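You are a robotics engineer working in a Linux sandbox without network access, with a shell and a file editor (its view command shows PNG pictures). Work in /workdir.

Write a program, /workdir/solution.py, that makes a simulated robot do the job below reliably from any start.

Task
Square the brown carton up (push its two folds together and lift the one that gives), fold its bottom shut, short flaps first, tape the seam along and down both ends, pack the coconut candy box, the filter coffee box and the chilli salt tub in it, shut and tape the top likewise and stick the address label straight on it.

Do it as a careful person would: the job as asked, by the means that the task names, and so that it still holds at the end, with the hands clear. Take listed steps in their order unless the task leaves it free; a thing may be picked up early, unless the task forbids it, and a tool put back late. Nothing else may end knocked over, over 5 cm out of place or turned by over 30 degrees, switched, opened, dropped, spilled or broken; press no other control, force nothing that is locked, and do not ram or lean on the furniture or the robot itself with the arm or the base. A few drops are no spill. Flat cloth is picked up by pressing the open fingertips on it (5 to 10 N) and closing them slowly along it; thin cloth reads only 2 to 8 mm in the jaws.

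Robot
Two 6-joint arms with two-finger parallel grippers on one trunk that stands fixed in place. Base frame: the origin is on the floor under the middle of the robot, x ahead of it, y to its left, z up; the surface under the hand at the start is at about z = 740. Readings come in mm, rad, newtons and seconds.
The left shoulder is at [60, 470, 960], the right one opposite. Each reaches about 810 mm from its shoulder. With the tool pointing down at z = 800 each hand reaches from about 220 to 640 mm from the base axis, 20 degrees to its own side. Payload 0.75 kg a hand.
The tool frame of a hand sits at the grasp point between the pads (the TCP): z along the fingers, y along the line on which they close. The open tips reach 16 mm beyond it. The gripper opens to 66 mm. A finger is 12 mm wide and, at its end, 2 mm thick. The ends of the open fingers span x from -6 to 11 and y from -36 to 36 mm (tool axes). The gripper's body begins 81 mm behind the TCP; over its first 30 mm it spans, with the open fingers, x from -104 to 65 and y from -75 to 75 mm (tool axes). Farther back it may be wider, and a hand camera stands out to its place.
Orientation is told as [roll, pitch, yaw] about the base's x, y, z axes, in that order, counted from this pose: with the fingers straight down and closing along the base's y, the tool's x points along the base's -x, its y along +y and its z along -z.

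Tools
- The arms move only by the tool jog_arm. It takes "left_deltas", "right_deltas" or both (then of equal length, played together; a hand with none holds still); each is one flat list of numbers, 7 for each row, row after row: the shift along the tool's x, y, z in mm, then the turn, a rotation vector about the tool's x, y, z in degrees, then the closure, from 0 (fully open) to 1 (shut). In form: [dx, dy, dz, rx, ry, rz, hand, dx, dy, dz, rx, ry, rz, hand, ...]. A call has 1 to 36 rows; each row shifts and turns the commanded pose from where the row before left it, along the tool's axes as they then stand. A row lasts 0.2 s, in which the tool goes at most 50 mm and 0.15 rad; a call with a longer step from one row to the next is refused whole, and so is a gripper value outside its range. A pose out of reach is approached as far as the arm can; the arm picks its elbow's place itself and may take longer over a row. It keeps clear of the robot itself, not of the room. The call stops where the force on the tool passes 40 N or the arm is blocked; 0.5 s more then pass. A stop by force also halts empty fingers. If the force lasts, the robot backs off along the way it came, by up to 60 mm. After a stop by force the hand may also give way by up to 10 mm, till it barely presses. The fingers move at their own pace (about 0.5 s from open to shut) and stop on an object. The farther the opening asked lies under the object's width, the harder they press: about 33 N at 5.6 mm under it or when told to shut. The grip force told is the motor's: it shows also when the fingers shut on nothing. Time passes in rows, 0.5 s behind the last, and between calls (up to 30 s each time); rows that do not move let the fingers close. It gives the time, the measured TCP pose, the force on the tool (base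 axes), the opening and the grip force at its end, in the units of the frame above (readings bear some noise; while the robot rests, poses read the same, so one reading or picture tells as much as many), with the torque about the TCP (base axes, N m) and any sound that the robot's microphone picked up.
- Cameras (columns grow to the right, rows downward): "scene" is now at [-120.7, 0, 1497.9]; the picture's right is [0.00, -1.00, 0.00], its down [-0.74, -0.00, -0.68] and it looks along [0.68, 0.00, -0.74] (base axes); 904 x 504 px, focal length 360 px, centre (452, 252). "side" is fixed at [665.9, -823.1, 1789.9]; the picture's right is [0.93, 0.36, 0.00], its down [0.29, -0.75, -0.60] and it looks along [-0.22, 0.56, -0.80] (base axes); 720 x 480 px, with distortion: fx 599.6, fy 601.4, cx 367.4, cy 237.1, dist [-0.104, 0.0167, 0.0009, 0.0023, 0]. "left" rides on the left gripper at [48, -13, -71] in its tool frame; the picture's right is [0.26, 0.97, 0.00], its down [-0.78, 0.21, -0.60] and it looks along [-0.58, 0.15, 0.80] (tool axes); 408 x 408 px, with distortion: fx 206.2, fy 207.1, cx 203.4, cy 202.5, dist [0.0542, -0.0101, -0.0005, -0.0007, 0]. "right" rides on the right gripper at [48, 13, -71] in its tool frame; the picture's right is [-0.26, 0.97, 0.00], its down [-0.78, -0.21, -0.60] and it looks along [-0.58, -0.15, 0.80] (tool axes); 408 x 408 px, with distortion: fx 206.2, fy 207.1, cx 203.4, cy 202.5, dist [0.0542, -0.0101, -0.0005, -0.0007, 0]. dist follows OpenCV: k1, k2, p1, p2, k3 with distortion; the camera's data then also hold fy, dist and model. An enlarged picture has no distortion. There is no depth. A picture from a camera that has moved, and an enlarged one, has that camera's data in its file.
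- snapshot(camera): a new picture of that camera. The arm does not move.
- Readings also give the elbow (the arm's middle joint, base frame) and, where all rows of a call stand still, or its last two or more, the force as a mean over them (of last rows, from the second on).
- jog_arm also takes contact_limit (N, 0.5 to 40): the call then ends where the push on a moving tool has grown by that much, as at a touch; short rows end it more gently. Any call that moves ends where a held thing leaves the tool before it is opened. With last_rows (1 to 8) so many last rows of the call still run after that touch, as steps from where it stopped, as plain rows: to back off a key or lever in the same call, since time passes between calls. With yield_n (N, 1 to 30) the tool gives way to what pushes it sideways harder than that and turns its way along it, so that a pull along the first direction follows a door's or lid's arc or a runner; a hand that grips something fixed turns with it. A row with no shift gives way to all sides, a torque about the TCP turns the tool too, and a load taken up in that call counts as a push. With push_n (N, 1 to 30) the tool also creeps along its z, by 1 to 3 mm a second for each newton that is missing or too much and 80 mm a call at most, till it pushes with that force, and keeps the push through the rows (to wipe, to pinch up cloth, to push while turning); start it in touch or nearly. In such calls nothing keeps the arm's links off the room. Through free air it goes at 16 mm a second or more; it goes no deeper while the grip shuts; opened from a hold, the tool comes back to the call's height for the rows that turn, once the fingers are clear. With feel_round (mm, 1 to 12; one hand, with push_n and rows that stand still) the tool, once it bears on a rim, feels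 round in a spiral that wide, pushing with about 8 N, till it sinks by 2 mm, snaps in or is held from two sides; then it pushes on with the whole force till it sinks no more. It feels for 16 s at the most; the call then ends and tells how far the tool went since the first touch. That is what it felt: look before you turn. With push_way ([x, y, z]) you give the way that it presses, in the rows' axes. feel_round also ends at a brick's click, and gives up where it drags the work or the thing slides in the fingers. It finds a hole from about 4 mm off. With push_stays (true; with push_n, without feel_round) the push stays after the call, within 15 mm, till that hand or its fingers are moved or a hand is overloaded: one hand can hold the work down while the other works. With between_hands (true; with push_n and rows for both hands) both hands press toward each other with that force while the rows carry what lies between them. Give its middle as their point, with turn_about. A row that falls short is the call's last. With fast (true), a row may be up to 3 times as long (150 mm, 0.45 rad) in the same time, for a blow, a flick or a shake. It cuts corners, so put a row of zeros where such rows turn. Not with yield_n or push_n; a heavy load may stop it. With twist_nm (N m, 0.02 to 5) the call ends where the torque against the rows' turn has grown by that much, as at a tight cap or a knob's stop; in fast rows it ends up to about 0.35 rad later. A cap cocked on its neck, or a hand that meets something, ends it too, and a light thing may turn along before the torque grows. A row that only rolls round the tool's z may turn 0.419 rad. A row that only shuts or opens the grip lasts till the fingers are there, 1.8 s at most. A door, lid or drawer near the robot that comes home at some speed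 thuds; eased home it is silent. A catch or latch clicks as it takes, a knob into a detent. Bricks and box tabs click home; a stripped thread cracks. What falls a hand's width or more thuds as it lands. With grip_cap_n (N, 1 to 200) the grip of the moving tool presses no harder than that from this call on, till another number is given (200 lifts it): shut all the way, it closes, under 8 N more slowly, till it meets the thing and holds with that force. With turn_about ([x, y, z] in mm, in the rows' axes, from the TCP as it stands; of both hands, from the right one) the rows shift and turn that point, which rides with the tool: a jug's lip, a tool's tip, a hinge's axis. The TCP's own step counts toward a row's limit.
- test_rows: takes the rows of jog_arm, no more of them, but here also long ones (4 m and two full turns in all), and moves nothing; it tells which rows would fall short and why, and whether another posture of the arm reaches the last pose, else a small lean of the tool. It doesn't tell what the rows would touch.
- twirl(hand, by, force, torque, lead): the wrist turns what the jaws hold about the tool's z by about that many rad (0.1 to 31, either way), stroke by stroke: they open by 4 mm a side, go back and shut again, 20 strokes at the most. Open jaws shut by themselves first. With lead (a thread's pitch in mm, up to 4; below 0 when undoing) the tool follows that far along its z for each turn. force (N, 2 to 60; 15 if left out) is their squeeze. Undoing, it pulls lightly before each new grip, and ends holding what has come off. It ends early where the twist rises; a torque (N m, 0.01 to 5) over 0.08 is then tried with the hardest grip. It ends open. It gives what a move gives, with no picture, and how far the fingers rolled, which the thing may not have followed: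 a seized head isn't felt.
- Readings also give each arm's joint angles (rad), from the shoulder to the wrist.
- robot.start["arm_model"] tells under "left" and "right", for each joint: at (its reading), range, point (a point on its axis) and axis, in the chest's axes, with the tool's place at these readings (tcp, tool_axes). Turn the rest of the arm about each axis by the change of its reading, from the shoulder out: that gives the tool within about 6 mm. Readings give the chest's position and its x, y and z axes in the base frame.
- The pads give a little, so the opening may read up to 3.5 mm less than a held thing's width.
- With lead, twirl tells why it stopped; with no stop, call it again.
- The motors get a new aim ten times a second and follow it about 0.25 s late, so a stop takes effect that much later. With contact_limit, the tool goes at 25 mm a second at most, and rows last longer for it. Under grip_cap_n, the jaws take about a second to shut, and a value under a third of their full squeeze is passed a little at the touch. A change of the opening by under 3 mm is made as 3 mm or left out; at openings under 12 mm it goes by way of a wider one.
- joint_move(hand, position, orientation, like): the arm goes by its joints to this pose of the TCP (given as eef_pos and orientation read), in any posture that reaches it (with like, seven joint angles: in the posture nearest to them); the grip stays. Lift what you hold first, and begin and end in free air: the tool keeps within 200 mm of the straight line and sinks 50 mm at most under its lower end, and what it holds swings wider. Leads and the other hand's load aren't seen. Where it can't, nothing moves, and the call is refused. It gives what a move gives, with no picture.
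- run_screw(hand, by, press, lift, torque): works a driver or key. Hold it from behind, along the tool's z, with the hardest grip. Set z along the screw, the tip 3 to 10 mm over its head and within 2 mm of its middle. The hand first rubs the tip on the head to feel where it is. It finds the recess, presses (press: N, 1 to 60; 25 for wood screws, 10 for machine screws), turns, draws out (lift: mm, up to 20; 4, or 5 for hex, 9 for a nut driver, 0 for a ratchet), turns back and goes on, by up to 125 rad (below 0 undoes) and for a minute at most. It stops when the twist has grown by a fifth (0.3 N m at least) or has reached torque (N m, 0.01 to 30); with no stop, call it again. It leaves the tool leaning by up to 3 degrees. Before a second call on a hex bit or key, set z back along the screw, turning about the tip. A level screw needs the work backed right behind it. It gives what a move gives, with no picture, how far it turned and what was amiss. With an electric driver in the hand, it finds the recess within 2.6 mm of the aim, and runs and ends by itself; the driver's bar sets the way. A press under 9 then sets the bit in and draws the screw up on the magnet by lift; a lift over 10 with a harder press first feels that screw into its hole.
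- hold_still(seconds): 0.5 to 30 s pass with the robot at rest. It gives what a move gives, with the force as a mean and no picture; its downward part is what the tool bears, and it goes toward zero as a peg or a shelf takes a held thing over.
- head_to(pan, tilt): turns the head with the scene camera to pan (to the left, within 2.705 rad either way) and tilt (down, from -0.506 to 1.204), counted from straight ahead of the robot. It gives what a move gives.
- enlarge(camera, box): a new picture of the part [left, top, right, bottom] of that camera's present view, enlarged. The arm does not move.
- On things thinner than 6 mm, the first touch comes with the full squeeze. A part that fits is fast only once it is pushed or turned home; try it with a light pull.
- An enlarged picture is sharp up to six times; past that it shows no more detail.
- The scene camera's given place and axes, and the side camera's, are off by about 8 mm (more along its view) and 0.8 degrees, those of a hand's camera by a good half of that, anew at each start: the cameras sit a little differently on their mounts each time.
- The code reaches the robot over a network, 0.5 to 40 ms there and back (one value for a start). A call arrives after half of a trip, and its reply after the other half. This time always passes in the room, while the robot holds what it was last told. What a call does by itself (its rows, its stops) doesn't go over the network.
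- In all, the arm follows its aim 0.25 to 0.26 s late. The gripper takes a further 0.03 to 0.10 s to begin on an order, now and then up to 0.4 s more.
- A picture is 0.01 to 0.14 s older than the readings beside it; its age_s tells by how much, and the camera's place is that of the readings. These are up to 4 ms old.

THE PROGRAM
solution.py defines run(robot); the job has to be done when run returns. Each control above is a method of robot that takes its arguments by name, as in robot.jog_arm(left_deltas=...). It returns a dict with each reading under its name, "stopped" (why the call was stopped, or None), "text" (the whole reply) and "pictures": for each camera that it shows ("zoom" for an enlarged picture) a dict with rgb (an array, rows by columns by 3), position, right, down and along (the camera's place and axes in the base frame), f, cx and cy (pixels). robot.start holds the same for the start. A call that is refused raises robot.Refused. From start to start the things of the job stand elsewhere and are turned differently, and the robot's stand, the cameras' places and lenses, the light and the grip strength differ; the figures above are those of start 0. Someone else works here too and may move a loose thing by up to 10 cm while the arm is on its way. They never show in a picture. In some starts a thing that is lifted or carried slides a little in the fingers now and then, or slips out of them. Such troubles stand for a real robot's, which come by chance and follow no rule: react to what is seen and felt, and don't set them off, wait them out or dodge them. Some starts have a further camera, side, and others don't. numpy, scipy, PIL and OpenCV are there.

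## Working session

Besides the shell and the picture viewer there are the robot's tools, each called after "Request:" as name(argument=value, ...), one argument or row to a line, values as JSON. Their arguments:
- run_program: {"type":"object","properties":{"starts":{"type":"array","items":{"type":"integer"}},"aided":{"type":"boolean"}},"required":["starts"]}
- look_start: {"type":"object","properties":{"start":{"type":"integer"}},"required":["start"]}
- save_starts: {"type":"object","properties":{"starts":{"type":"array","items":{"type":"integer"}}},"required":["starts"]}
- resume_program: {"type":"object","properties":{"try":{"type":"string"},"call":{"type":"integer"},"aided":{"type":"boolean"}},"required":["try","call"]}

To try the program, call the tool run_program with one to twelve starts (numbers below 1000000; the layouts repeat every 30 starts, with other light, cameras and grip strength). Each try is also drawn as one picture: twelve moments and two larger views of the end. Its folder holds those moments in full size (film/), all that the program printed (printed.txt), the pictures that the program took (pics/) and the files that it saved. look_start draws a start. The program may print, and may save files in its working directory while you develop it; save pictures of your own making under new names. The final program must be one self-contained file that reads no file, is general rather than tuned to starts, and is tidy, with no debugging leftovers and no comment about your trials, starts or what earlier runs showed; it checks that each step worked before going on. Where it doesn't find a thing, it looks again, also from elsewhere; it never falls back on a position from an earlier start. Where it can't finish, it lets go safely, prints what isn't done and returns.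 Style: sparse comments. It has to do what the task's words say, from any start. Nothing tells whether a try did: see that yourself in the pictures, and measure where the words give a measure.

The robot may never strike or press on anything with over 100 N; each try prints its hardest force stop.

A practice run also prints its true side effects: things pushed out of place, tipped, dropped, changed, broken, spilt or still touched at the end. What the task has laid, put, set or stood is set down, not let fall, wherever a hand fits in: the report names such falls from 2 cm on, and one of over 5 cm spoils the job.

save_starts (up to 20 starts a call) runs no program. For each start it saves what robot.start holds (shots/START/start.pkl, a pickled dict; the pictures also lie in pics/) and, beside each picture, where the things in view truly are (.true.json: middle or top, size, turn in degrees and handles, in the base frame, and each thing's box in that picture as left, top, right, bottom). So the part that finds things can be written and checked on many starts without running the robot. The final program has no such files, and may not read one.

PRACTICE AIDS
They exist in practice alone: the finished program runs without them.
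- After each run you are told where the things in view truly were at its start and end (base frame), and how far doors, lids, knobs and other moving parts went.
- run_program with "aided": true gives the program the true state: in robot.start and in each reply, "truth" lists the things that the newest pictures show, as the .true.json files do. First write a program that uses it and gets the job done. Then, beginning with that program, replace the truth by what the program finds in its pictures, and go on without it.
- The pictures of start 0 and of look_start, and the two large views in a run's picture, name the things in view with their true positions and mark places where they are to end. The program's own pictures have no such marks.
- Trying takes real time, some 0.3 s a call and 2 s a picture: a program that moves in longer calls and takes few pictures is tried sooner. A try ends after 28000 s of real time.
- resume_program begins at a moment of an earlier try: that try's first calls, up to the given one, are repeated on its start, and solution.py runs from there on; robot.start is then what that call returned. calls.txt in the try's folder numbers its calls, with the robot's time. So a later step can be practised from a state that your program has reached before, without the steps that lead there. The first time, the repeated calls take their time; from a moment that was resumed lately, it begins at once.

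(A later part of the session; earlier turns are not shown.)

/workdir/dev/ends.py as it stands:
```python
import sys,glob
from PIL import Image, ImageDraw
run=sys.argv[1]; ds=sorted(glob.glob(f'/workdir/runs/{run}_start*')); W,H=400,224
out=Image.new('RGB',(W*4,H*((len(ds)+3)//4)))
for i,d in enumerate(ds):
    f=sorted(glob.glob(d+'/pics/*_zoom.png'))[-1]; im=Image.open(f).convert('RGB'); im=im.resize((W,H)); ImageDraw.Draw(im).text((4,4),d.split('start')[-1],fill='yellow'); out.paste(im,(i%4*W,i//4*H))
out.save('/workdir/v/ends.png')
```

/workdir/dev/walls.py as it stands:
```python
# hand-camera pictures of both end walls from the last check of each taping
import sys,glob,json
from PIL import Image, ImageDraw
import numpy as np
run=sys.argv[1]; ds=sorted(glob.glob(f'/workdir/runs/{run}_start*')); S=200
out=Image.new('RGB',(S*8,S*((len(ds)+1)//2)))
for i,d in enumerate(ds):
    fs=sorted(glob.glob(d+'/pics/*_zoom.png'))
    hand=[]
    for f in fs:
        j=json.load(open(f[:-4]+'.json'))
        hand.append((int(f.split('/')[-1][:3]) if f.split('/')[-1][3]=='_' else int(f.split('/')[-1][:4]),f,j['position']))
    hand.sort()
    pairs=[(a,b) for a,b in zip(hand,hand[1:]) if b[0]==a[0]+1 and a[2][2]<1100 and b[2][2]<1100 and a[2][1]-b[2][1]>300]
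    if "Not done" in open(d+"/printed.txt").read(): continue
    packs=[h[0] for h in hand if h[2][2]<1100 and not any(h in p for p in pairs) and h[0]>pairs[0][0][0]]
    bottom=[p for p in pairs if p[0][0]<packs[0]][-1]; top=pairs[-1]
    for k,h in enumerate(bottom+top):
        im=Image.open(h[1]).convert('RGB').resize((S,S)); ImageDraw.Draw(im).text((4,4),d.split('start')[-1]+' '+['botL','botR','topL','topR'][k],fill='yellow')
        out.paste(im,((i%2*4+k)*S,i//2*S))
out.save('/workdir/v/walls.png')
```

Request:
run_program(
  starts=[242,243,244,251,253,257,259,261,262,265,266,268],
)

```text
start 242: the program ran to its end; ended at 855 s after 567 calls; force stops 0; side effects: none; picture: runs/125_start242/film.png
truly, at the start (base frame, mm): brown carton middle [408.0, -171.0, 742.0], turned -75.0 degrees; coconut candy box middle [336.0, 39.0, 757.0], turned 159.0 degrees; brown carton inside top [365.0, -182.0, 823.0], turned -75.0 degrees; filter coffee box middle [335.0, 148.0, 760.0], turned -160.0 degrees; chilli salt tub middle [367.0, 297.0, 763.0], turned 79.0 degrees; address label middle [566.0, 101.0, 815.0], turned -111.0 degrees; brown carton left bottom flap middle [316.0, -164.0, 748.0], turned to 0.0 degrees (shut 90.0, open 0.0); brown carton front bottom flap middle [320.0, -194.0, 742.0], turned to 0.0 degrees (shut 90.0, open 0.0); brown carton left wall middle [401.0, -142.0, 748.0], turned to 2.0 degrees (shut 90.0, open 0.0); brown carton back bottom flap middle [361.0, -349.0, 751.0], turned to 0.0 degrees (shut 90.0, open 0.0); brown carton back wall middle [449.0, -325.0, 751.0], turned to 178.0 degrees (shut 90.0, open 0.0); brown carton right bottom flap middle [372.0, -377.0, 745.0], turned to -0.0 degrees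 (shut 90.0, open 0.0); brown carton left top flap middle [485.0, -119.0, 748.0], turned to 0.0 degrees (shut 90.0, open 0.0); brown carton right wall middle [457.0, -355.0, 745.0], turned to 2.0 degrees (shut 90.0, open 0.0); brown carton front top flap middle [497.0, -147.0, 742.0], turned to 0.0 degrees (shut 90.0, open 0.0); brown carton back top flap middle [537.0, -302.0, 751.0], turned to 0.0 degrees (shut 90.0, open 0.0)
truly, at the end (base frame, mm): brown carton middle [448.0, -214.0, 792.0], turned -93.0 degrees; coconut candy box middle [379.0, -149.0, 764.0], turned -5.0 degrees; brown carton inside top [367.0, -210.0, 748.0], turned -93.0 degrees; filter coffee box middle [401.0, -215.0, 765.0], turned 177.0 degrees; chilli salt tub middle [313.0, -209.0, 768.0], turned -74.0 degrees; address label middle [328.0, -205.0, 845.0], turned 177.0 degrees; brown carton right top flap middle [363.0, -279.0, 837.0], turned to 93.7 degrees (shut 90.0, open 0.0); brown carton front top flap middle [408.0, -212.0, 843.0], turned to 90.2 degrees (shut 90.0, open 0.0); brown carton back top flap middle [326.0, -203.0, 843.0], turned to 90.3 degrees (shut 90.0, open 0.0); brown carton right wall middle [360.0, -319.0, 792.0], turned to 91.4 degrees (shut 90.0, open 0.0)
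truly, parts that move: brown carton left bottom flap turns from 90 (shut) to 0 (open) degrees: 0 at the start, 0 to 107 on the way, 89.7 at the end; brown carton front bottom flap turns from 90 (shut) to 0 (open) degrees: 0 at the start, 0 to 90.3 on the way, 90 at the end; brown carton left wall turns from 90 (shut) to 0 (open) degrees: 2 at the start, 2 to 135 on the way, 91.4 at the end; brown carton back bottom flap turns from 90 (shut) to 0 (open) degrees: 0 at the start, 0 to 90.9 on the way, 90 at the end; brown carton back wall turns from 90 (shut) to 0 (open) degrees: 178 at the start, 45 to 178 on the way, 88.6 at the end; brown carton right bottom flap turns from 90 (shut) to 0 (open) degrees: -0 at the start, -0 to 163.6 on the way, 89.7 at the end; brown carton left top flap turns from 90 (shut) to 0 (open) degrees: 0 at the start, -0.3 to 106.6 on the way, 90 at the end; brown carton right wall turns from 90 (shut) to 0 (open) degrees: 2 at the start, 2 to 135 on the way, 91.4 at the end
Trouble packing the goods: the coconut candy box is not well in the fingers.
The carton is packed, taped and labelled.

start 243: the program ran to its end; ended at 920 s after 617 calls; force stops 0; side effects: none; picture: runs/125_start243/film.png
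truly, at the start (base frame, mm): brown carton middle [445.0, -114.0, 742.0], turned -63.0 degrees; coconut candy box middle [481.0, 100.0, 757.0], turned 166.0 degrees; brown carton inside top [405.0, -134.0, 823.0], turned -63.0 degrees; filter coffee box middle [428.0, 319.0, 760.0], turned -73.0 degrees; chilli salt tub middle [354.0, 140.0, 763.0], turned -51.0 degrees; address label middle [552.0, 235.0, 815.0], turned -103.0 degrees; brown carton left bottom flap middle [354.0, -126.0, 748.0], turned to 0.0 degrees (shut 90.0, open 0.0); brown carton front bottom flap middle [364.0, -155.0, 742.0], turned to 0.0 degrees (shut 90.0, open 0.0); brown carton left wall middle [432.0, -87.0, 748.0], turned to 2.0 degrees (shut 90.0, open 0.0); brown carton left top flap middle [510.0, -48.0, 748.0], turned to 0.0 degrees (shut 90.0, open 0.0); brown carton back bottom flap middle [436.0, -298.0, 751.0], turned to 0.0 degrees (shut 90.0, open 0.0); brown carton front top flap middle [527.0, -73.0, 742.0], turned to 0.0 degrees (shut 90.0, open 0.0); label feeder middle [577.0, 229.0, 777.0], turned -103.0 degrees; brown carton back wall middle [517.0, -257.0, 751.0], turned to 178.0 degrees (shut 90.0, open 0.0); brown carton right bottom flap middle [453.0, -323.0, 745.0], turned to -0.0 degrees (shut 90.0, open 0.0); brown carton right wall middle [531.0, -284.0, 745.0], turned to 2.0 degrees (shut 90.0, open 0.0)
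truly, at the end (base frame, mm): brown carton middle [438.0, -210.0, 792.0], turned -94.0 degrees; coconut candy box middle [375.0, -143.0, 764.0], turned 179.0 degrees; brown carton inside top [356.0, -204.0, 748.0], turned -94.0 degrees; filter coffee box middle [390.0, -210.0, 765.0], turned 175.0 degrees; chilli salt tub middle [303.0, -202.0, 768.0], turned 153.0 degrees; address label middle [318.0, -198.0, 845.0], turned 176.0 degrees; brown carton right top flap middle [352.0, -272.0, 838.0], turned to 91.3 degrees (shut 90.0, open 0.0); brown carton front top flap middle [397.0, -207.0, 843.0], turned to 90.3 degrees (shut 90.0, open 0.0); brown carton right wall middle [348.0, -313.0, 792.0], turned to 91.7 degrees (shut 90.0, open 0.0); brown carton back top flap middle [315.0, -196.0, 843.0], turned to 90.3 degrees (shut 90.0, open 0.0)
truly, parts that move: brown carton left bottom flap turns from 90 (shut) to 0 (open) degrees: 0 at the start, 0 to 105.6 on the way, 89.7 at the end; brown carton front bottom flap turns from 90 (shut) to 0 (open) degrees: 0 at the start, 0 to 90.3 on the way, 90 at the end; brown carton left wall turns from 90 (shut) to 0 (open) degrees: 2 at the start, 2 to 135 on the way, 91.7 at the end; brown carton left top flap turns from 90 (shut) to 0 (open) degrees: 0 at the start, -0.7 to 105.7 on the way, 90 at the end; brown carton back bottom flap turns from 90 (shut) to 0 (open) degrees: 0 at the start, 0 to 90.8 on the way, 90 at the end; brown carton front top flap turns from 90 (shut) to 0 (open) degrees: 0 at the start, -1.9 to 90.4 on the way, 90.3 at the end; brown carton back wall turns from 90 (shut) to 0 (open) degrees: 178 at the start, 45 to 178 on the way, 88.3 at the end; brown carton right bottom flap turns from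 90 (shut) to 0 (open) degrees: -0 at the start, -0 to 159.9 on the way, 89.7 at the end
Trouble packing the goods: the filter coffee box has slipped out of the fingers.
The carton is packed, taped and labelled.

start 244: the program ran to its end; ended at 1439 s after 862 calls; force stops 0; side effects: none; picture: runs/125_start244/film.png
truly, at the start (base frame, mm): brown carton middle [392.0, -100.0, 742.0], turned -73.0 degrees; coconut candy box middle [481.0, 194.0, 757.0], turned 91.0 degrees; brown carton inside top [349.0, -113.0, 823.0], turned -73.0 degrees; filter coffee box middle [352.0, 166.0, 760.0], turned -31.0 degrees; chilli salt tub middle [423.0, 313.0, 763.0], turned -132.0 degrees; address label middle [592.0, 202.0, 815.0], turned -71.0 degrees; brown carton left bottom flap middle [299.0, -97.0, 748.0], turned to 0.0 degrees (shut 90.0, open 0.0); brown carton left wall middle [383.0, -71.0, 748.0], turned to 2.0 degrees (shut 90.0, open 0.0); brown carton front bottom flap middle [305.0, -127.0, 742.0], turned to 0.0 degrees (shut 90.0, open 0.0); brown carton left top flap middle [467.0, -46.0, 748.0], turned to 0.0 degrees (shut 90.0, open 0.0); brown carton front top flap middle [479.0, -73.0, 742.0], turned to 0.0 degrees (shut 90.0, open 0.0); brown carton back wall middle [439.0, -253.0, 751.0], turned to 178.0 degrees (shut 90.0, open 0.0); brown carton back bottom flap middle [351.0, -280.0, 751.0], turned to 0.0 degrees (shut 90.0, open 0.0); brown carton right bottom flap middle [364.0, -307.0, 745.0], turned to -0.0 degrees (shut 90.0, open 0.0); brown carton right wall middle [448.0, -282.0, 745.0], turned to 2.0 degrees (shut 90.0, open 0.0); brown carton back top flap middle [526.0, -226.0, 751.0], turned to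 0.0 degrees (shut 90.0, open 0.0)
truly, at the end (base frame, mm): brown carton middle [455.0, -211.0, 792.0], turned -94.0 degrees; coconut candy box middle [392.0, -149.0, 764.0], turned -1.0 degrees; brown carton inside top [373.0, -205.0, 748.0], turned -94.0 degrees; filter coffee box middle [405.0, -214.0, 765.0], turned -3.0 degrees; chilli salt tub middle [320.0, -209.0, 766.0], turned 77.0 degrees; address label middle [336.0, -206.0, 845.0], turned 177.0 degrees; brown carton right top flap middle [367.0, -278.0, 837.0], turned to 93.4 degrees (shut 90.0, open 0.0); brown carton front top flap middle [414.0, -208.0, 843.0], turned to 90.3 degrees (shut 90.0, open 0.0); brown carton back top flap middle [332.0, -206.0, 843.0], turned to 90.3 degrees (shut 90.0, open 0.0); brown carton right wall middle [365.0, -318.0, 792.0], turned to 88.4 degrees (shut 90.0, open 0.0)
truly, parts that move: brown carton left bottom flap turns from 90 (shut) to 0 (open) degrees: 0 at the start, 0 to 107.5 on the way, 89.7 at the end; brown carton left wall turns from 90 (shut) to 0 (open) degrees: 2 at the start, 2 to 135 on the way, 88.4 at the end; brown carton front bottom flap turns from 90 (shut) to 0 (open) degrees: 0 at the start, 0 to 90.3 on the way, 90 at the end; brown carton left top flap turns from 90 (shut) to 0 (open) degrees: 0 at the start, -0.4 to 106.4 on the way, 90 at the end; brown carton front top flap turns from 90 (shut) to 0 (open) degrees: 0 at the start, -0.7 to 90.8 on the way, 90.3 at the end; brown carton back wall turns from 90 (shut) to 0 (open) degrees: 178 at the start, 45 to 178 on the way, 91.6 at the end; brown carton back bottom flap turns from 90 (shut) to 0 (open) degrees: 0 at the start, 0 to 90.5 on the way, 90 at the end; brown carton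 right bottom flap turns from 90 (shut) to 0 (open) degrees: -0 at the start, -0 to 160 on the way, 89.7 at the end
Trouble taping the bottom: the tape gun has slipped out of the fingers.
Trouble taping the bottom: the tape gun does not lie free.
Trouble taping the bottom: the tape gun does not lie free.
Trouble taping the bottom: a pose is out of reach.
While letting go: a pose is out of reach
While letting go: a pose is out of reach
While letting go: a pose is out of reach
Trouble taping the bottom: the tape gun has slipped out of the fingers.
Trouble taping the bottom: the tape does not cover the seam and both ends.
The carton is packed, taped and labelled.

start 251: the program ran to its end; ended at 872 s after 571 calls; force stops 0; side effects: none; picture: runs/125_start251/film.png
truly, at the start (base frame, mm): brown carton middle [447.0, -99.0, 742.0], turned -83.0 degrees; coconut candy box middle [392.0, 90.0, 757.0], turned -6.0 degrees; brown carton inside top [402.0, -104.0, 823.0], turned -83.0 degrees; filter coffee box middle [498.0, 270.0, 760.0], turned -174.0 degrees; chilli salt tub middle [526.0, 96.0, 763.0], turned -132.0 degrees; address label middle [659.0, 167.0, 815.0], turned -79.0 degrees; brown carton left bottom flap middle [356.0, -80.0, 748.0], turned to 0.0 degrees (shut 90.0, open 0.0); brown carton front bottom flap middle [356.0, -110.0, 742.0], turned to 0.0 degrees (shut 90.0, open 0.0); brown carton back bottom flap middle [376.0, -269.0, 751.0], turned to 0.0 degrees (shut 90.0, open 0.0); brown carton left wall middle [443.0, -69.0, 748.0], turned to 2.0 degrees (shut 90.0, open 0.0); brown carton back wall middle [466.0, -257.0, 751.0], turned to 178.0 degrees (shut 90.0, open 0.0); brown carton left top flap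 middle [530.0, -58.0, 748.0], turned to 0.0 degrees (shut 90.0, open 0.0); brown carton front top flap middle [537.0, -87.0, 742.0], turned to 0.0 degrees (shut 90.0, open 0.0); brown carton back top flap middle [557.0, -246.0, 751.0], turned to 0.0 degrees (shut 90.0, open 0.0); label feeder middle [684.0, 172.0, 777.0], turned -79.0 degrees
truly, at the end (base frame, mm): brown carton middle [484.0, -202.0, 792.0], turned -91.0 degrees; coconut candy box middle [422.0, -141.0, 764.0], turned 0.0 degrees; brown carton inside top [403.0, -201.0, 748.0], turned -91.0 degrees; filter coffee box middle [435.0, -207.0, 765.0], turned 178.0 degrees; chilli salt tub middle [350.0, -199.0, 767.0], turned 104.0 degrees; address label middle [363.0, -198.0, 845.0], turned 178.0 degrees; brown carton right top flap middle [402.0, -270.0, 837.0], turned to 92.9 degrees (shut 90.0, open 0.0); brown carton front top flap middle [444.0, -201.0, 843.0], turned to 90.3 degrees (shut 90.0, open 0.0); brown carton back top flap middle [362.0, -196.0, 843.0], turned to 90.3 degrees (shut 90.0, open 0.0); brown carton right wall middle [400.0, -311.0, 792.0], turned to 91.2 degrees (shut 90.0, open 0.0); brown carton left top flap middle [403.0, -128.0, 839.0], turned to 90.0 degrees (shut 90.0, open 0.0)
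truly, parts that move: brown carton left bottom flap turns from 90 (shut) to 0 (open) degrees: 0 at the start, 0 to 106.9 on the way, 89.7 at the end; brown carton front bottom flap turns from 90 (shut) to 0 (open) degrees: 0 at the start, 0 to 90.3 on the way, 90 at the end; brown carton back bottom flap turns from 90 (shut) to 0 (open) degrees: 0 at the start, 0 to 90.9 on the way, 90 at the end; brown carton left wall turns from 90 (shut) to 0 (open) degrees: 2 at the start, 2 to 135 on the way, 91.2 at the end; brown carton back wall turns from 90 (shut) to 0 (open) degrees: 178 at the start, 45 to 178 on the way, 88.8 at the end; brown carton left top flap turns from 90 (shut) to 0 (open) degrees: 0 at the start, -0.4 to 105.7 on the way, 90 at the end; brown carton front top flap turns from 90 (shut) to 0 (open) degrees: 0 at the start, -0.8 to 90.4 on the way, 90.3 at the end; brown carton back top flap turns from 90 (shut) to 0 (open) degrees: 0 at the start, -0.2 to 90.3 on the way, 90.3 at the end
The carton is packed, taped and labelled.

start 253: the program ran to its end; ended at 852 s after 552 calls; force stops 0; side effects: none; picture: runs/125_start253/film.png
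truly, at the start (base frame, mm): brown carton middle [317.0, -172.0, 742.0], turned -91.0 degrees; coconut candy box middle [488.0, 19.0, 757.0], turned -22.0 degrees; brown carton inside top [273.0, -171.0, 823.0], turned -91.0 degrees; filter coffee box middle [253.0, 222.0, 760.0], turned 152.0 degrees; chilli salt tub middle [305.0, 68.0, 763.0], turned 34.0 degrees; address label middle [471.0, 180.0, 815.0], turned -80.0 degrees; label feeder middle [496.0, 185.0, 777.0], turned -80.0 degrees; brown carton left wall middle [318.0, -142.0, 748.0], turned to 2.0 degrees (shut 90.0, open 0.0); brown carton left bottom flap middle [231.0, -140.0, 748.0], turned to 0.0 degrees (shut 90.0, open 0.0); brown carton left top flap middle [405.0, -144.0, 748.0], turned to 0.0 degrees (shut 90.0, open 0.0); brown carton front bottom flap middle [226.0, -170.0, 742.0], turned to 0.0 degrees (shut 90.0, open 0.0); brown carton front top flap middle [409.0, -174.0, 742.0], turned to 0.0 degrees (shut 90.0, open 0.0); brown carton back wall middle [314.0, -332.0, 751.0], turned to 178.0 degrees (shut 90.0, open 0.0); brown carton back bottom flap middle [223.0, -330.0, 751.0], turned to 0.0 degrees (shut 90.0, open 0.0); brown carton back top flap middle [405.0, -334.0, 751.0], turned to 0.0 degrees (shut 90.0, open 0.0); brown carton right wall middle [314.0, -362.0, 745.0], turned to 2.0 degrees (shut 90.0, open 0.0)
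truly, at the end (base frame, mm): brown carton middle [438.0, -206.0, 792.0], turned -93.0 degrees; coconut candy box middle [379.0, -142.0, 764.0], turned -2.0 degrees; brown carton inside top [356.0, -202.0, 748.0], turned -93.0 degrees; filter coffee box middle [390.0, -208.0, 765.0], turned 177.0 degrees; chilli salt tub middle [306.0, -200.0, 767.0], turned -150.0 degrees; address label middle [318.0, -197.0, 845.0], turned 177.0 degrees; brown carton right top flap middle [353.0, -272.0, 837.0], turned to 92.6 degrees (shut 90.0, open 0.0); brown carton front top flap middle [397.0, -204.0, 843.0], turned to 90.2 degrees (shut 90.0, open 0.0); brown carton back top flap middle [315.0, -197.0, 843.0], turned to 90.3 degrees (shut 90.0, open 0.0); brown carton right wall middle [350.0, -312.0, 792.0], turned to 91.0 degrees (shut 90.0, open 0.0)
truly, parts that move: brown carton left wall turns from 90 (shut) to 0 (open) degrees: 2 at the start, 2 to 135 on the way, 91 at the end; brown carton left bottom flap turns from 90 (shut) to 0 (open) degrees: 0 at the start, 0 to 106.2 on the way, 89.7 at the end; brown carton left top flap turns from 90 (shut) to 0 (open) degrees: 0 at the start, -0.6 to 106.4 on the way, 90 at the end; brown carton front bottom flap turns from 90 (shut) to 0 (open) degrees: 0 at the start, 0 to 90.3 on the way, 90 at the end; brown carton front top flap turns from 90 (shut) to 0 (open) degrees: 0 at the start, -1.2 to 90.4 on the way, 90.2 at the end; brown carton back wall turns from 90 (shut) to 0 (open) degrees: 178 at the start, 45 to 178 on the way, 89 at the end; brown carton back bottom flap turns from 90 (shut) to 0 (open) degrees: 0 at the start, 0 to 90.9 on the way, 90 at the end; brown carton back top flap turns from 90 (shut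) to 0 (open) degrees: 0 at the start, -0.7 to 90.4 on the way, 90.3 at the end
The carton is packed, taped and labelled.

start 257: the program ran to its end; ended at 842 s after 550 calls; force stops 0; side effects: none; picture: runs/125_start257/film.png
truly, at the start (base frame, mm): brown carton middle [408.0, -176.0, 742.0], turned -78.0 degrees; coconut candy box middle [555.0, 62.0, 757.0], turned -11.0 degrees; brown carton inside top [365.0, -186.0, 823.0], turned -78.0 degrees; filter coffee box middle [399.0, 81.0, 760.0], turned 79.0 degrees; chilli salt tub middle [388.0, 233.0, 763.0], turned 100.0 degrees; address label middle [572.0, 193.0, 815.0], turned -102.0 degrees; brown carton left wall middle [402.0, -147.0, 748.0], turned to 2.0 degrees (shut 90.0, open 0.0); brown carton left bottom flap middle [317.0, -165.0, 748.0], turned to 0.0 degrees (shut 90.0, open 0.0); brown carton front bottom flap middle [319.0, -195.0, 742.0], turned to 0.0 degrees (shut 90.0, open 0.0); brown carton left top flap middle [488.0, -129.0, 748.0], turned to 0.0 degrees (shut 90.0, open 0.0); brown carton front top flap middle [498.0, -157.0, 742.0], turned to 0.0 degrees (shut 90.0, open 0.0); brown carton back wall middle [442.0, -333.0, 751.0], turned to 178.0 degrees (shut 90.0, open 0.0); brown carton back bottom flap middle [352.0, -352.0, 751.0], turned to 0.0 degrees (shut 90.0, open 0.0); brown carton right wall middle [448.0, -362.0, 745.0], turned to 2.0 degrees (shut 90.0, open 0.0); brown carton back top flap middle [531.0, -314.0, 751.0], turned to 0.0 degrees (shut 90.0, open 0.0); brown carton right bottom flap middle [362.0, -380.0, 745.0], turned to -0.0 degrees (shut 90.0, open 0.0)
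truly, at the end (base frame, mm): brown carton middle [440.0, -215.0, 792.0], turned -92.0 degrees; coconut candy box middle [379.0, -153.0, 764.0], turned -1.0 degrees; brown carton inside top [358.0, -212.0, 748.0], turned -92.0 degrees; filter coffee box middle [391.0, -218.0, 765.0], turned -3.0 degrees; chilli salt tub middle [305.0, -211.0, 766.0], turned -52.0 degrees; address label middle [319.0, -209.0, 845.0], turned 178.0 degrees; brown carton right top flap middle [356.0, -283.0, 835.0], turned to 95.8 degrees (shut 90.0, open 0.0); brown carton front top flap middle [399.0, -214.0, 843.0], turned to 90.3 degrees (shut 90.0, open 0.0); brown carton back top flap middle [317.0, -209.0, 843.0], turned to 90.3 degrees (shut 90.0, open 0.0); brown carton right wall middle [354.0, -323.0, 792.0], turned to 90.6 degrees (shut 90.0, open 0.0)
truly, parts that move: brown carton left wall turns from 90 (shut) to 0 (open) degrees: 2 at the start, 2 to 135 on the way, 90.6 at the end; brown carton left bottom flap turns from 90 (shut) to 0 (open) degrees: 0 at the start, 0 to 106.1 on the way, 89.7 at the end; brown carton front bottom flap turns from 90 (shut) to 0 (open) degrees: 0 at the start, 0 to 90.3 on the way, 90 at the end; brown carton left top flap turns from 90 (shut) to 0 (open) degrees: 0 at the start, -0.4 to 106 on the way, 90 at the end; brown carton front top flap turns from 90 (shut) to 0 (open) degrees: 0 at the start, -1.5 to 90.6 on the way, 90.3 at the end; brown carton back wall turns from 90 (shut) to 0 (open) degrees: 178 at the start, 45 to 178 on the way, 89.4 at the end; brown carton back bottom flap turns from 90 (shut) to 0 (open) degrees: 0 at the start, 0 to 90.7 on the way, 90 at the end; brown carton right wall turns from 90 (shut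) to 0 (open) degrees: 2 at the start, 2 to 135 on the way, 90.6 at the end
The carton is packed, taped and labelled.

start 259: the program ran to its end; ended at 844 s after 558 calls; force stops 0; side effects: none; picture: runs/125_start259/film.png
truly, at the start (base frame, mm): brown carton middle [357.0, -113.0, 742.0], turned -100.0 degrees; coconut candy box middle [553.0, 45.0, 757.0], turned -179.0 degrees; brown carton inside top [313.0, -106.0, 823.0], turned -100.0 degrees; filter coffee box middle [340.0, 293.0, 760.0], turned -140.0 degrees; chilli salt tub middle [398.0, 83.0, 763.0], turned -168.0 degrees; address label middle [559.0, 162.0, 815.0], turned -78.0 degrees; brown carton back wall middle [330.0, -271.0, 751.0], turned to 178.0 degrees (shut 90.0, open 0.0); brown carton back top flap middle [420.0, -286.0, 751.0], turned to 0.0 degrees (shut 90.0, open 0.0); brown carton left wall middle [362.0, -83.0, 748.0], turned to 2.0 degrees (shut 90.0, open 0.0); brown carton front top flap middle [447.0, -128.0, 742.0], turned to 0.0 degrees (shut 90.0, open 0.0); brown carton right wall middle [325.0, -301.0, 745.0], turned to 2.0 degrees (shut 90.0, open 0.0); brown carton left top flap middle [448.0, -98.0, 748.0], turned to 0.0 degrees (shut 90.0, open 0.0); brown carton right top flap middle [411.0, -315.0, 745.0], turned to -0.0 degrees (shut 90.0, open 0.0); brown carton back bottom flap middle [240.0, -255.0, 751.0], turned to 0.0 degrees (shut 90.0, open 0.0); brown carton front bottom flap middle [267.0, -98.0, 742.0], turned to 0.0 degrees (shut 90.0, open 0.0); brown carton left bottom flap middle [276.0, -69.0, 748.0], turned to 0.0 degrees (shut 90.0, open 0.0)
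truly, at the end (base frame, mm): brown carton middle [435.0, -213.0, 792.0], turned -97.0 degrees; coconut candy box middle [375.0, -145.0, 764.0], turned 172.0 degrees; brown carton inside top [354.0, -204.0, 748.0], turned -97.0 degrees; filter coffee box middle [386.0, -222.0, 766.0], turned 175.0 degrees; chilli salt tub middle [301.0, -200.0, 766.0], turned -22.0 degrees; address label middle [316.0, -199.0, 845.0], turned 174.0 degrees; brown carton right top flap middle [345.0, -274.0, 836.0], turned to 93.8 degrees (shut 90.0, open 0.0); brown carton front top flap middle [394.0, -209.0, 843.0], turned to 90.3 degrees (shut 90.0, open 0.0); brown carton right wall middle [340.0, -314.0, 792.0], turned to 90.5 degrees (shut 90.0, open 0.0); brown carton back top flap middle [313.0, -197.0, 843.0], turned to 90.3 degrees (shut 90.0, open 0.0); red tape gun middle [434.0, -509.0, 769.0], turned 13.0 degrees
truly, parts that move: brown carton back wall turns from 90 (shut) to 0 (open) degrees: 178 at the start, 45 to 178 on the way, 89.5 at the end; brown carton back top flap turns from 90 (shut) to 0 (open) degrees: 0 at the start, -1.2 to 90.3 on the way, 90.3 at the end; brown carton left wall turns from 90 (shut) to 0 (open) degrees: 2 at the start, 2 to 135 on the way, 90.5 at the end; brown carton front top flap turns from 90 (shut) to 0 (open) degrees: 0 at the start, -1.4 to 90.5 on the way, 90.3 at the end; brown carton right wall turns from 90 (shut) to 0 (open) degrees: 2 at the start, 2 to 135 on the way, 90.5 at the end; brown carton left top flap turns from 90 (shut) to 0 (open) degrees: 0 at the start, -5.3 to 104.7 on the way, 90 at the end; brown carton right top flap turns from 90 (shut) to 0 (open) degrees: -0 at the start, -0 to 159 on the way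, 93.8 at the end; brown carton back bottom flap turns from 90 (shut) to 0 (open) degrees: 0 at the start, -0.5 to 91 on the way, 90 at the end
Trouble packing the goods: the filter coffee box has slipped out of the fingers.
The carton is packed, taped and labelled.

start 261: the program ran to its end; ended at 846 s after 549 calls; force stops 0; side effects: none; picture: runs/125_start261/film.png
truly, at the start (base frame, mm): brown carton middle [450.0, -120.0, 742.0], turned -90.0 degrees; coconut candy box middle [370.0, 60.0, 757.0], turned 0.0 degrees; brown carton inside top [405.0, -120.0, 823.0], turned -90.0 degrees; filter coffee box middle [360.0, 145.0, 760.0], turned 0.0 degrees; chilli salt tub middle [314.0, 313.0, 763.0], turned 159.0 degrees; address label middle [555.0, 160.0, 815.0], turned -90.0 degrees; brown carton left bottom flap middle [363.0, -90.0, 748.0], turned to 0.0 degrees (shut 90.0, open 0.0); brown carton front bottom flap middle [359.0, -120.0, 742.0], turned to 0.0 degrees (shut 90.0, open 0.0); brown carton left wall middle [450.0, -90.0, 748.0], turned to 2.0 degrees (shut 90.0, open 0.0); brown carton back bottom flap middle [359.0, -280.0, 751.0], turned to 0.0 degrees (shut 90.0, open 0.0); brown carton right bottom flap middle [363.0, -310.0, 745.0], turned to -0.0 degrees (shut 90.0, open 0.0); brown carton back wall middle [450.0, -280.0, 751.0], turned to 178.0 degrees (shut 90.0, open 0.0); brown carton left top flap middle [537.0, -90.0, 748.0], turned to 0.0 degrees (shut 90.0, open 0.0); brown carton right wall middle [450.0, -310.0, 745.0], turned to 2.0 degrees (shut 90.0, open 0.0); brown carton front top flap middle [541.0, -120.0, 742.0], turned to 0.0 degrees (shut 90.0, open 0.0); brown carton back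 top flap middle [541.0, -280.0, 751.0], turned to 0.0 degrees (shut 90.0, open 0.0)
truly, at the end (base frame, mm): brown carton middle [446.0, -206.0, 792.0], turned -92.0 degrees; coconut candy box middle [384.0, -143.0, 764.0], turned -2.0 degrees; brown carton inside top [364.0, -202.0, 748.0], turned -92.0 degrees; filter coffee box middle [398.0, -206.0, 765.0], turned -3.0 degrees; chilli salt tub middle [320.0, -201.0, 767.0], turned 6.0 degrees; address label middle [325.0, -198.0, 845.0], turned 179.0 degrees; brown carton right top flap middle [362.0, -272.0, 837.0], turned to 92.6 degrees (shut 90.0, open 0.0); brown carton front top flap middle [405.0, -204.0, 843.0], turned to 90.2 degrees (shut 90.0, open 0.0); brown carton back top flap middle [323.0, -197.0, 843.0], turned to 90.3 degrees (shut 90.0, open 0.0); brown carton right wall middle [359.0, -312.0, 792.0], turned to 91.2 degrees (shut 90.0, open 0.0)
truly, parts that move: brown carton left bottom flap turns from 90 (shut) to 0 (open) degrees: 0 at the start, 0 to 105.5 on the way, 89.7 at the end; brown carton front bottom flap turns from 90 (shut) to 0 (open) degrees: 0 at the start, 0 to 90.3 on the way, 90 at the end; brown carton left wall turns from 90 (shut) to 0 (open) degrees: 2 at the start, 2 to 135 on the way, 91.2 at the end; brown carton back bottom flap turns from 90 (shut) to 0 (open) degrees: 0 at the start, 0 to 90.8 on the way, 90 at the end; brown carton right bottom flap turns from 90 (shut) to 0 (open) degrees: -0 at the start, -0 to 157.5 on the way, 89.7 at the end; brown carton back wall turns from 90 (shut) to 0 (open) degrees: 178 at the start, 45 to 178 on the way, 88.8 at the end; brown carton left top flap turns from 90 (shut) to 0 (open) degrees: 0 at the start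, -0.6 to 105.5 on the way, 90 at the end; brown carton right wall turns from 90 (shut) to 0 (open) degrees: 2 at the start, 2 to 135 on the way, 91.2 at the end
The carton is packed, taped and labelled.

start 262: the program ran to its end; ended at 847 s after 550 calls; force stops 0; side effects: none; picture: runs/125_start262/film.png
truly, at the start (base frame, mm): brown carton middle [450.0, -120.0, 742.0], turned -90.0 degrees; coconut candy box middle [384.0, 58.0, 757.0], turned 0.0 degrees; brown carton inside top [405.0, -120.0, 823.0], turned -90.0 degrees; filter coffee box middle [560.0, 37.0, 760.0], turned 5.0 degrees; chilli salt tub middle [381.0, 291.0, 763.0], turned -164.0 degrees; address label middle [555.0, 160.0, 815.0], turned -90.0 degrees; brown carton left bottom flap middle [363.0, -90.0, 748.0], turned to 0.0 degrees (shut 90.0, open 0.0); brown carton front bottom flap middle [359.0, -120.0, 742.0], turned to 0.0 degrees (shut 90.0, open 0.0); brown carton left wall middle [450.0, -90.0, 748.0], turned to 2.0 degrees (shut 90.0, open 0.0); label feeder middle [581.0, 160.0, 777.0], turned -90.0 degrees; brown carton back bottom flap middle [359.0, -280.0, 751.0], turned to 0.0 degrees (shut 90.0, open 0.0); brown carton right bottom flap middle [363.0, -310.0, 745.0], turned to -0.0 degrees (shut 90.0, open 0.0); brown carton back wall middle [450.0, -280.0, 751.0], turned to 178.0 degrees (shut 90.0, open 0.0); brown carton right wall middle [450.0, -310.0, 745.0], turned to 2.0 degrees (shut 90.0, open 0.0); brown carton left top flap middle [537.0, -90.0, 748.0], turned to 0.0 degrees (shut 90.0, open 0.0); brown carton front top flap middle [541.0, -120.0, 742.0], turned to 0.0 degrees (shut 90.0, open 0.0)
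truly, at the end (base frame, mm): brown carton middle [445.0, -214.0, 792.0], turned -90.0 degrees; coconut candy box middle [377.0, -154.0, 764.0], turned 0.0 degrees; brown carton inside top [363.0, -215.0, 748.0], turned -90.0 degrees; filter coffee box middle [397.0, -220.0, 765.0], turned 1.0 degrees; chilli salt tub middle [314.0, -215.0, 767.0], turned 16.0 degrees; address label middle [326.0, -214.0, 845.0], turned -179.0 degrees; brown carton right top flap middle [364.0, -285.0, 837.0], turned to 93.1 degrees (shut 90.0, open 0.0); brown carton front top flap middle [404.0, -214.0, 843.0], turned to 90.0 degrees (shut 90.0, open 0.0); brown carton back top flap middle [322.0, -213.0, 843.0], turned to 90.3 degrees (shut 90.0, open 0.0); brown carton right wall middle [364.0, -325.0, 792.0], turned to 90.7 degrees (shut 90.0, open 0.0); brown carton left top flap middle [362.0, -142.0, 839.0], turned to 90.0 degrees (shut 90.0, open 0.0)
truly, parts that move: brown carton left bottom flap turns from 90 (shut) to 0 (open) degrees: 0 at the start, 0 to 106.8 on the way, 89.7 at the end; brown carton front bottom flap turns from 90 (shut) to 0 (open) degrees: 0 at the start, 0 to 90.3 on the way, 90 at the end; brown carton left wall turns from 90 (shut) to 0 (open) degrees: 2 at the start, 2 to 135 on the way, 90.7 at the end; brown carton back bottom flap turns from 90 (shut) to 0 (open) degrees: 0 at the start, 0 to 90.6 on the way, 90 at the end; brown carton right bottom flap turns from 90 (shut) to 0 (open) degrees: -0 at the start, -0 to 156.9 on the way, 89.7 at the end; brown carton back wall turns from 90 (shut) to 0 (open) degrees: 178 at the start, 45 to 178 on the way, 89.3 at the end; brown carton right wall turns from 90 (shut) to 0 (open) degrees: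 2 at the start, 2 to 135 on the way, 90.7 at the end; brown carton left top flap turns from 90 (shut) to 0 (open) degrees: 0 at the start, -0.3 to 106 on the way, 90 at the end
The carton is packed, taped and labelled.

start 265: the program ran to its end; ended at 849 s after 551 calls; force stops 0; side effects: none; picture: runs/125_start265/film.png
truly, at the start (base frame, mm): brown carton middle [418.0, -112.0, 742.0], turned -106.0 degrees; coconut candy box middle [314.0, 84.0, 757.0], turned 15.0 degrees; brown carton inside top [375.0, -100.0, 823.0], turned -106.0 degrees; filter coffee box middle [457.0, 305.0, 760.0], turned -170.0 degrees; chilli salt tub middle [313.0, 211.0, 763.0], turned -9.0 degrees; address label middle [456.0, 190.0, 815.0], turned -101.0 degrees; brown carton left bottom flap middle [342.0, -60.0, 748.0], turned to 0.0 degrees (shut 90.0, open 0.0); brown carton front bottom flap middle [330.0, -88.0, 742.0], turned to 0.0 degrees (shut 90.0, open 0.0); brown carton left wall middle [427.0, -83.0, 748.0], turned to 2.0 degrees (shut 90.0, open 0.0); brown carton back bottom flap middle [287.0, -242.0, 751.0], turned to 0.0 degrees (shut 90.0, open 0.0); brown carton back wall middle [375.0, -266.0, 751.0], turned to 178.0 degrees (shut 90.0, open 0.0); brown carton left top flap middle [511.0, -107.0, 748.0], turned to 0.0 degrees (shut 90.0, open 0.0); brown carton front top flap middle [506.0, -137.0, 742.0], turned to 0.0 degrees (shut 90.0, open 0.0); label feeder middle [481.0, 185.0, 777.0], turned -101.0 degrees; brown carton back top flap middle [463.0, -291.0, 751.0], turned to 0.0 degrees (shut 90.0, open 0.0); leaflet middle [697.0, -105.0, 873.0], turned -99.0 degrees
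truly, at the end (base frame, mm): brown carton middle [459.0, -213.0, 792.0], turned -91.0 degrees; coconut candy box middle [398.0, -152.0, 764.0], turned -4.0 degrees; brown carton inside top [378.0, -211.0, 748.0], turned -91.0 degrees; filter coffee box middle [410.0, -219.0, 765.0], turned 176.0 degrees; chilli salt tub middle [329.0, -212.0, 766.0], turned -162.0 degrees; address label middle [340.0, -209.0, 845.0], turned 179.0 degrees; brown carton right top flap middle [377.0, -280.0, 836.0], turned to 95.1 degrees (shut 90.0, open 0.0); brown carton front top flap middle [419.0, -212.0, 843.0], turned to 90.3 degrees (shut 90.0, open 0.0); brown carton back top flap middle [336.0, -206.0, 843.0], turned to 90.3 degrees (shut 90.0, open 0.0); brown carton right wall middle [375.0, -321.0, 792.0], turned to 91.4 degrees (shut 90.0, open 0.0); brown carton left top flap middle [378.0, -138.0, 839.0], turned to 90.0 degrees (shut 90.0, open 0.0)
truly, parts that move: brown carton left bottom flap turns from 90 (shut) to 0 (open) degrees: 0 at the start, 0 to 106.8 on the way, 89.7 at the end; brown carton front bottom flap turns from 90 (shut) to 0 (open) degrees: 0 at the start, 0 to 90.3 on the way, 90 at the end; brown carton left wall turns from 90 (shut) to 0 (open) degrees: 2 at the start, 2 to 135 on the way, 91.4 at the end; brown carton back bottom flap turns from 90 (shut) to 0 (open) degrees: 0 at the start, 0 to 90.9 on the way, 90 at the end; brown carton back wall turns from 90 (shut) to 0 (open) degrees: 178 at the start, 45 to 178 on the way, 88.6 at the end; brown carton left top flap turns from 90 (shut) to 0 (open) degrees: 0 at the start, -0.3 to 106 on the way, 90 at the end; brown carton front top flap turns from 90 (shut) to 0 (open) degrees: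 0 at the start, -1.4 to 90.5 on the way, 90.3 at the end; brown carton back top flap turns from 90 (shut) to 0 (open) degrees: 0 at the start, 0 to 90.3 on the way, 90.3 at the end
The carton is packed, taped and labelled.

start 266: the program ran to its end; ended at 868 s after 553 calls; force stops 0; side effects: none; picture: runs/125_start266/film.png
truly, at the start (base frame, mm): brown carton middle [450.0, -120.0, 742.0], turned -90.0 degrees; coconut candy box middle [573.0, 41.0, 757.0], turned 162.0 degrees; brown carton inside top [405.0, -120.0, 823.0], turned -90.0 degrees; filter coffee box middle [383.0, 49.0, 760.0], turned -111.0 degrees; chilli salt tub middle [466.0, 280.0, 763.0], turned 131.0 degrees; address label middle [555.0, 160.0, 815.0], turned -90.0 degrees; brown carton left bottom flap middle [363.0, -90.0, 748.0], turned to 0.0 degrees (shut 90.0, open 0.0); brown carton front bottom flap middle [359.0, -120.0, 742.0], turned to 0.0 degrees (shut 90.0, open 0.0); brown carton back bottom flap middle [359.0, -280.0, 751.0], turned to 0.0 degrees (shut 90.0, open 0.0); brown carton left wall middle [450.0, -90.0, 748.0], turned to 2.0 degrees (shut 90.0, open 0.0); brown carton right bottom flap middle [363.0, -310.0, 745.0], turned to -0.0 degrees (shut 90.0, open 0.0); brown carton back wall middle [450.0, -280.0, 751.0], turned to 178.0 degrees (shut 90.0, open 0.0); label feeder middle [581.0, 160.0, 777.0], turned -90.0 degrees; brown carton right wall middle [450.0, -310.0, 745.0], turned to 2.0 degrees (shut 90.0, open 0.0); brown carton left top flap middle [537.0, -90.0, 748.0], turned to 0.0 degrees (shut 90.0, open 0.0); brown carton front top flap middle [541.0, -120.0, 742.0], turned to 0.0 degrees (shut 90.0, open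 0.0)
truly, at the end (base frame, mm): brown carton middle [445.0, -210.0, 792.0], turned -90.0 degrees; coconut candy box middle [379.0, -146.0, 764.0], turned -178.0 degrees; brown carton inside top [363.0, -210.0, 748.0], turned -90.0 degrees; filter coffee box middle [397.0, -221.0, 766.0], turned -176.0 degrees; chilli salt tub middle [310.0, -212.0, 767.0], turned -46.0 degrees; address label middle [325.0, -209.0, 845.0], turned -179.0 degrees; brown carton right top flap middle [364.0, -280.0, 838.0], turned to 91.5 degrees (shut 90.0, open 0.0); brown carton front top flap middle [404.0, -210.0, 843.0], turned to 90.3 degrees (shut 90.0, open 0.0); brown carton back top flap middle [322.0, -208.0, 843.0], turned to 90.3 degrees (shut 90.0, open 0.0); brown carton right wall middle [364.0, -321.0, 792.0], turned to 91.0 degrees (shut 90.0, open 0.0); brown carton left top flap middle [362.0, -138.0, 839.0], turned to 90.0 degrees (shut 90.0, open 0.0)
truly, parts that move: brown carton left bottom flap turns from 90 (shut) to 0 (open) degrees: 0 at the start, 0 to 107.2 on the way, 89.7 at the end; brown carton front bottom flap turns from 90 (shut) to 0 (open) degrees: 0 at the start, 0 to 90.3 on the way, 90 at the end; brown carton back bottom flap turns from 90 (shut) to 0 (open) degrees: 0 at the start, 0 to 90.7 on the way, 90 at the end; brown carton left wall turns from 90 (shut) to 0 (open) degrees: 2 at the start, 2 to 135 on the way, 91 at the end; brown carton right bottom flap turns from 90 (shut) to 0 (open) degrees: -0 at the start, -0 to 159.8 on the way, 89.7 at the end; brown carton back wall turns from 90 (shut) to 0 (open) degrees: 178 at the start, 45 to 178 on the way, 89 at the end; brown carton right wall turns from 90 (shut) to 0 (open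) degrees: 2 at the start, 2 to 135 on the way, 91 at the end; brown carton left top flap turns from 90 (shut) to 0 (open) degrees: 0 at the start, -7.2 to 106.5 on the way, 90 at the end
The carton is packed, taped and labelled.

start 268: the program ran to its end; ended at 921 s after 651 calls; force stops 0; side effects: none; picture: runs/125_start268/film.png
truly, at the start (base frame, mm): brown carton middle [366.0, -124.0, 742.0], turned -75.0 degrees; coconut candy box middle [431.0, 154.0, 757.0], turned 10.0 degrees; brown carton inside top [323.0, -135.0, 823.0], turned -75.0 degrees; filter coffee box middle [427.0, 369.0, 760.0], turned -156.0 degrees; chilli salt tub middle [576.0, 68.0, 763.0], turned 114.0 degrees; address label middle [542.0, 268.0, 815.0], turned -91.0 degrees; brown carton left bottom flap middle [274.0, -117.0, 748.0], turned to 0.0 degrees (shut 90.0, open 0.0); brown carton left wall middle [358.0, -95.0, 748.0], turned to 2.0 degrees (shut 90.0, open 0.0); brown carton front bottom flap middle [277.0, -147.0, 742.0], turned to 0.0 degrees (shut 90.0, open 0.0); brown carton left top flap middle [443.0, -73.0, 748.0], turned to 0.0 degrees (shut 90.0, open 0.0); brown carton front top flap middle [454.0, -101.0, 742.0], turned to 0.0 degrees (shut 90.0, open 0.0); brown carton back bottom flap middle [318.0, -302.0, 751.0], turned to 0.0 degrees (shut 90.0, open 0.0); label feeder middle [568.0, 267.0, 777.0], turned -91.0 degrees; brown carton back wall middle [406.0, -279.0, 751.0], turned to 178.0 degrees (shut 90.0, open 0.0); brown carton back top flap middle [494.0, -256.0, 751.0], turned to 0.0 degrees (shut 90.0, open 0.0)
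truly, at the end (base frame, mm): brown carton middle [443.0, -221.0, 792.0], turned -92.0 degrees; coconut candy box middle [381.0, -160.0, 764.0], turned -2.0 degrees; brown carton inside top [361.0, -218.0, 748.0], turned -92.0 degrees; filter coffee box middle [396.0, -223.0, 765.0], turned 178.0 degrees; chilli salt tub middle [314.0, -221.0, 768.0], turned -39.0 degrees; address label middle [319.0, -215.0, 845.0], turned 178.0 degrees
truly, parts that move: brown carton left bottom flap turns from 90 (shut) to 0 (open) degrees: 0 at the start, 0 to 106 on the way, 89.7 at the end; brown carton left wall turns from 90 (shut) to 0 (open) degrees: 2 at the start, 2 to 135 on the way, 90.8 at the end; brown carton front bottom flap turns from 90 (shut) to 0 (open) degrees: 0 at the start, 0 to 90.4 on the way, 90 at the end; brown carton left top flap turns from 90 (shut) to 0 (open) degrees: 0 at the start, -0.5 to 106.3 on the way, 90 at the end; brown carton front top flap turns from 90 (shut) to 0 (open) degrees: 0 at the start, -0.9 to 90.4 on the way, 90.1 at the end; brown carton back bottom flap turns from 90 (shut) to 0 (open) degrees: 0 at the start, 0 to 90.8 on the way, 90 at the end; brown carton back wall turns from 90 (shut) to 0 (open) degrees: 178 at the start, 45 to 178 on the way, 89.2 at the end; brown carton back top flap turns from 90 (shut) to 0 (open) degrees: 0 at the start, -0.8 to 90.4 on the way, 90.3 at the end
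Trouble packing the goods: the chilli salt tub has been moved.
Trouble sticking the label on: the label is not seen.
Trouble sticking the label on: the label is not seen.
Trouble sticking the label on: the label is not seen.
Trouble sticking the label on: the label is not seen.
Not done: sticking the label on.
```

```bash
cd /workdir; cmp solution.py keep/sol_125.py && echo final-in-place; python3 dev/ends.py 125; python3 dev/walls.py 125; cat src/i_label.py; grep -n "def find_label" -A32 src/c_vision.py
```

```text
final-in-place


# ---------------------------------------------------------------- the label

def pinching(label, x, z, dip, gap=0):
    """The fingers above and below the near end of a label at that pose."""
    return Way(label.at(x, 0, z), label.R @ aimed(0, dip) @ Rz(90), gap)


def label_place(box):
    return Pose(box.at(-39, 0, LID), box.R @ Rz(-90))


def laying(place):
    """The drooping end touches first, and stays where it is while the rest comes down."""
    return [pinching(place, *s) for s in ((-100, 110, 8), (-36, 58, 8), (-36, 32, 8), (-39, 12, 28))]


def take_label(job, label):
    left = job.left
    path = [pinching(label, *s) for s in ((-95, 90, 30, 26), (-80, -3, 24, 26), (-42, -3, 24, 26), (-45, 35, 24), (-60, 110, 15))]
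    left.enter(path + laying(label_place(job.box)))
    left.go(path[1], step=20)
    share = job.rig.look(label.P, 240).share([label.place(LABEL)], 'white')
    print('label share', round(share, 2))  # DEV
    if share < .45:
        raise Failed('the label has been moved')
    left.go(path[2], step=10)
    left.grip(0, grip_cap_n=200)
    print('pinch', lags(job), truth_label(job, label))  # DEV
    left.go(path[3], step=10)
    left.go(path[4], step=20)


def fetch_label(job):
    """Bring the label over the carton, from its feeder unless the fingers are shut on it already."""
    left, pinched = job.left, not job.left.goal.gap
    box = see_box(job, SHUT) if pinched else centred(job, SHUT)
    try:
        label = see_label(job)
    except Failed:
        if not pinched:
            raise
        left.enter(laying(label_place(box)))
    else:
        take_label(job, label)
    left.go(*laying(label_place(box))[:2], step=20, hold=3)


def find_held_label(sight, way):
    """The pose that the label in the fingers would have if it lay level."""
    level = Pose(way.P, Rz(heading(way.R[:, 2])))

    def pose(along, aside, yaw):
        return Pose(level.at(0, aside, 0), level.R @ Rz(yaw)).at(42 + along, 0, 0), level.R @ Rz(yaw)

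    def shape(along, aside, yaw, droop):
        P, R = pose(along, aside, yaw)
        start, parts = P - R @ vec(57, 0, -2), []
        for dip in (8, 8 + droop * .7, 8 + droop):
            parts.append(Pose(start, R @ Ry(dip)).place(cuboid((0, 38), (-38, 38), (0,))))
            start = start + R @ Ry(dip) @ X * 38
        return parts

    x, quality = sight.fit([(shape, ['white'], ['card', 'table'])], [(0, 0, yaw, 30) for yaw in (-20, 0, 20)], (4, 4, 4, 8))
    print('held label', x.round(1), round(quality, 2))  # DEV
    if quality < .8:
        raise Failed('the label is not seen in the fingers')
    return x


def stick_label(job):
    rig, left, right = job.rig, job.left, job.right

    def pressing(x, z=0, force=0, gap=36):
        place = label_place(job.box)
        return Way(place.at(x, 0, z), place.R @ aimed(180, 65), gap, -Z * force)

    def dab(x):
        right.go(pressing(x, 20), pressing(x), pressing(x, 0, 12), step=12, hold=3)
        print('dab', lags(job), truth_label(job, place))  # DEV
        right.go(pressing(x), pressing(x, 20), step=12)

    rig.withdraw()
    fetch_label(job)
    right.enter([pressing(110, 90), pressing(38, 25), pressing(-45)])
    box = see_box(job, SHUT)
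    place = label_place(box)
    along, aside, yaw, _ = find_held_label(rig.look(left.now.P + vec(0, -45, -15), 220), left.now)
    R = place.R @ Rz(-yaw)
    hand = Pose(place.at(-42 - along, 0, 0) + R @ vec(42, -aside, 0), R)
    print(truth_label(job, place))  # DEV
    path = laying(hand)
    left.go(*path[1:], step=8, turn=.06)
    print('laid', lags(job), truth_label(job, place))  # DEV
    dab(38)
    dab(4)
    left.go(path[-1].moved(Z * 3).opened(12), hold=3)
    left.go(pinching(hand, -80, 24, 28, 12), pinching(hand, -150, 80, 28, 12), step=12)
    dab(-38)
    hold = holding_flaps(box).moved(box.R @ Y * 14)
    left.go(hold.moved(vec(0, 40, 70)), hold.moved(Z * 15), hold, hold.pushing(-Z * 20), step=20)
    for gap in (16, 56):
        right.go(pressing(-48, 15, 0, gap), pressing(-48, 0, 0, gap), pressing(-48, 0, 6, gap), pressing(48, 0, 6, gap),
                 pressing(48, 0, 0, gap), pressing(48, 20, 0, gap), step=12)
        print('wiped', lags(job), truth_label(job, place), truth_box(job)[:34])  # DEV
    rig.withdraw()
    check_label(job)


def check_label(job):
    place = label_place(see_box(job, SHUT))
    label = search(job.rig, lambda sight: find_label(sight, place.P[2], lambda p: norm(p - place.P[:2]) < 60), place.P)
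    print('label at', ((label.P - place.P) @ job.box.R).round(1), round(wrap(label.yaw - place.yaw, 180), 1), truth_label(job, place))  # DEV
    shot(job, 'end', job.box.at(0, 0, 30), 300)  # DEV
    if abs(wrap(label.yaw - place.yaw, 180)) > 8:
        raise Failed('the label is not straight')
405:def find_label(sight, z, wanted):
406-    mask = cv2.morphologyEx(sight.colour('white').astype(np.uint8), cv2.MORPH_CLOSE, np.ones((7, 7)))
407-    for _, outline in sight.blobs(mask, z, 5000):
408-        centre, size, angle = cv2.minAreaRect(outline[:, :2].astype(np.float32))
409-        if abs(max(size) - 114) < 14 and abs(min(size) - 76) < 10 and wanted(vec(*centre)):
410-            return Pose(vec(*centre, z), Rz(wrap(angle + 90 * (size[1] > size[0]), 180)))
411-    raise Failed('the label is not seen')
412-
413-
414-def find_table_edge(sight):
415-    """The x of the table's near edge where the carton is worked on; the blue rim below it shows 20 mm nearer."""
416-    xs, ys = np.mgrid[150:450:2., -620:350:10.]
417-    u = sight.project(np.dstack([xs, ys, np.full_like(xs, TABLE)])).astype(np.float32)
418-    blue = cv2.remap(sight.colour('table').astype(np.uint8), u[..., 0], u[..., 1], cv2.INTER_NEAREST)
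419-    solid = cv2.erode(blue, np.ones((5, 1), np.uint8))
420-    seen = solid.any(0)
421-    if seen.sum() < 20:
422-        raise Failed('the table is not seen')
423-    lines = [xs[solid.argmax(0), 0][seen] - slope * (ys[0, seen] - WORK_Y) for slope in np.linspace(-.2, .2, 41)]
424-    edges = max(lines, key=lambda e: (np.abs(e - np.percentile(e, 25)) < 4).sum())
425-    return float(np.percentile(edges, 25)) + 16
```

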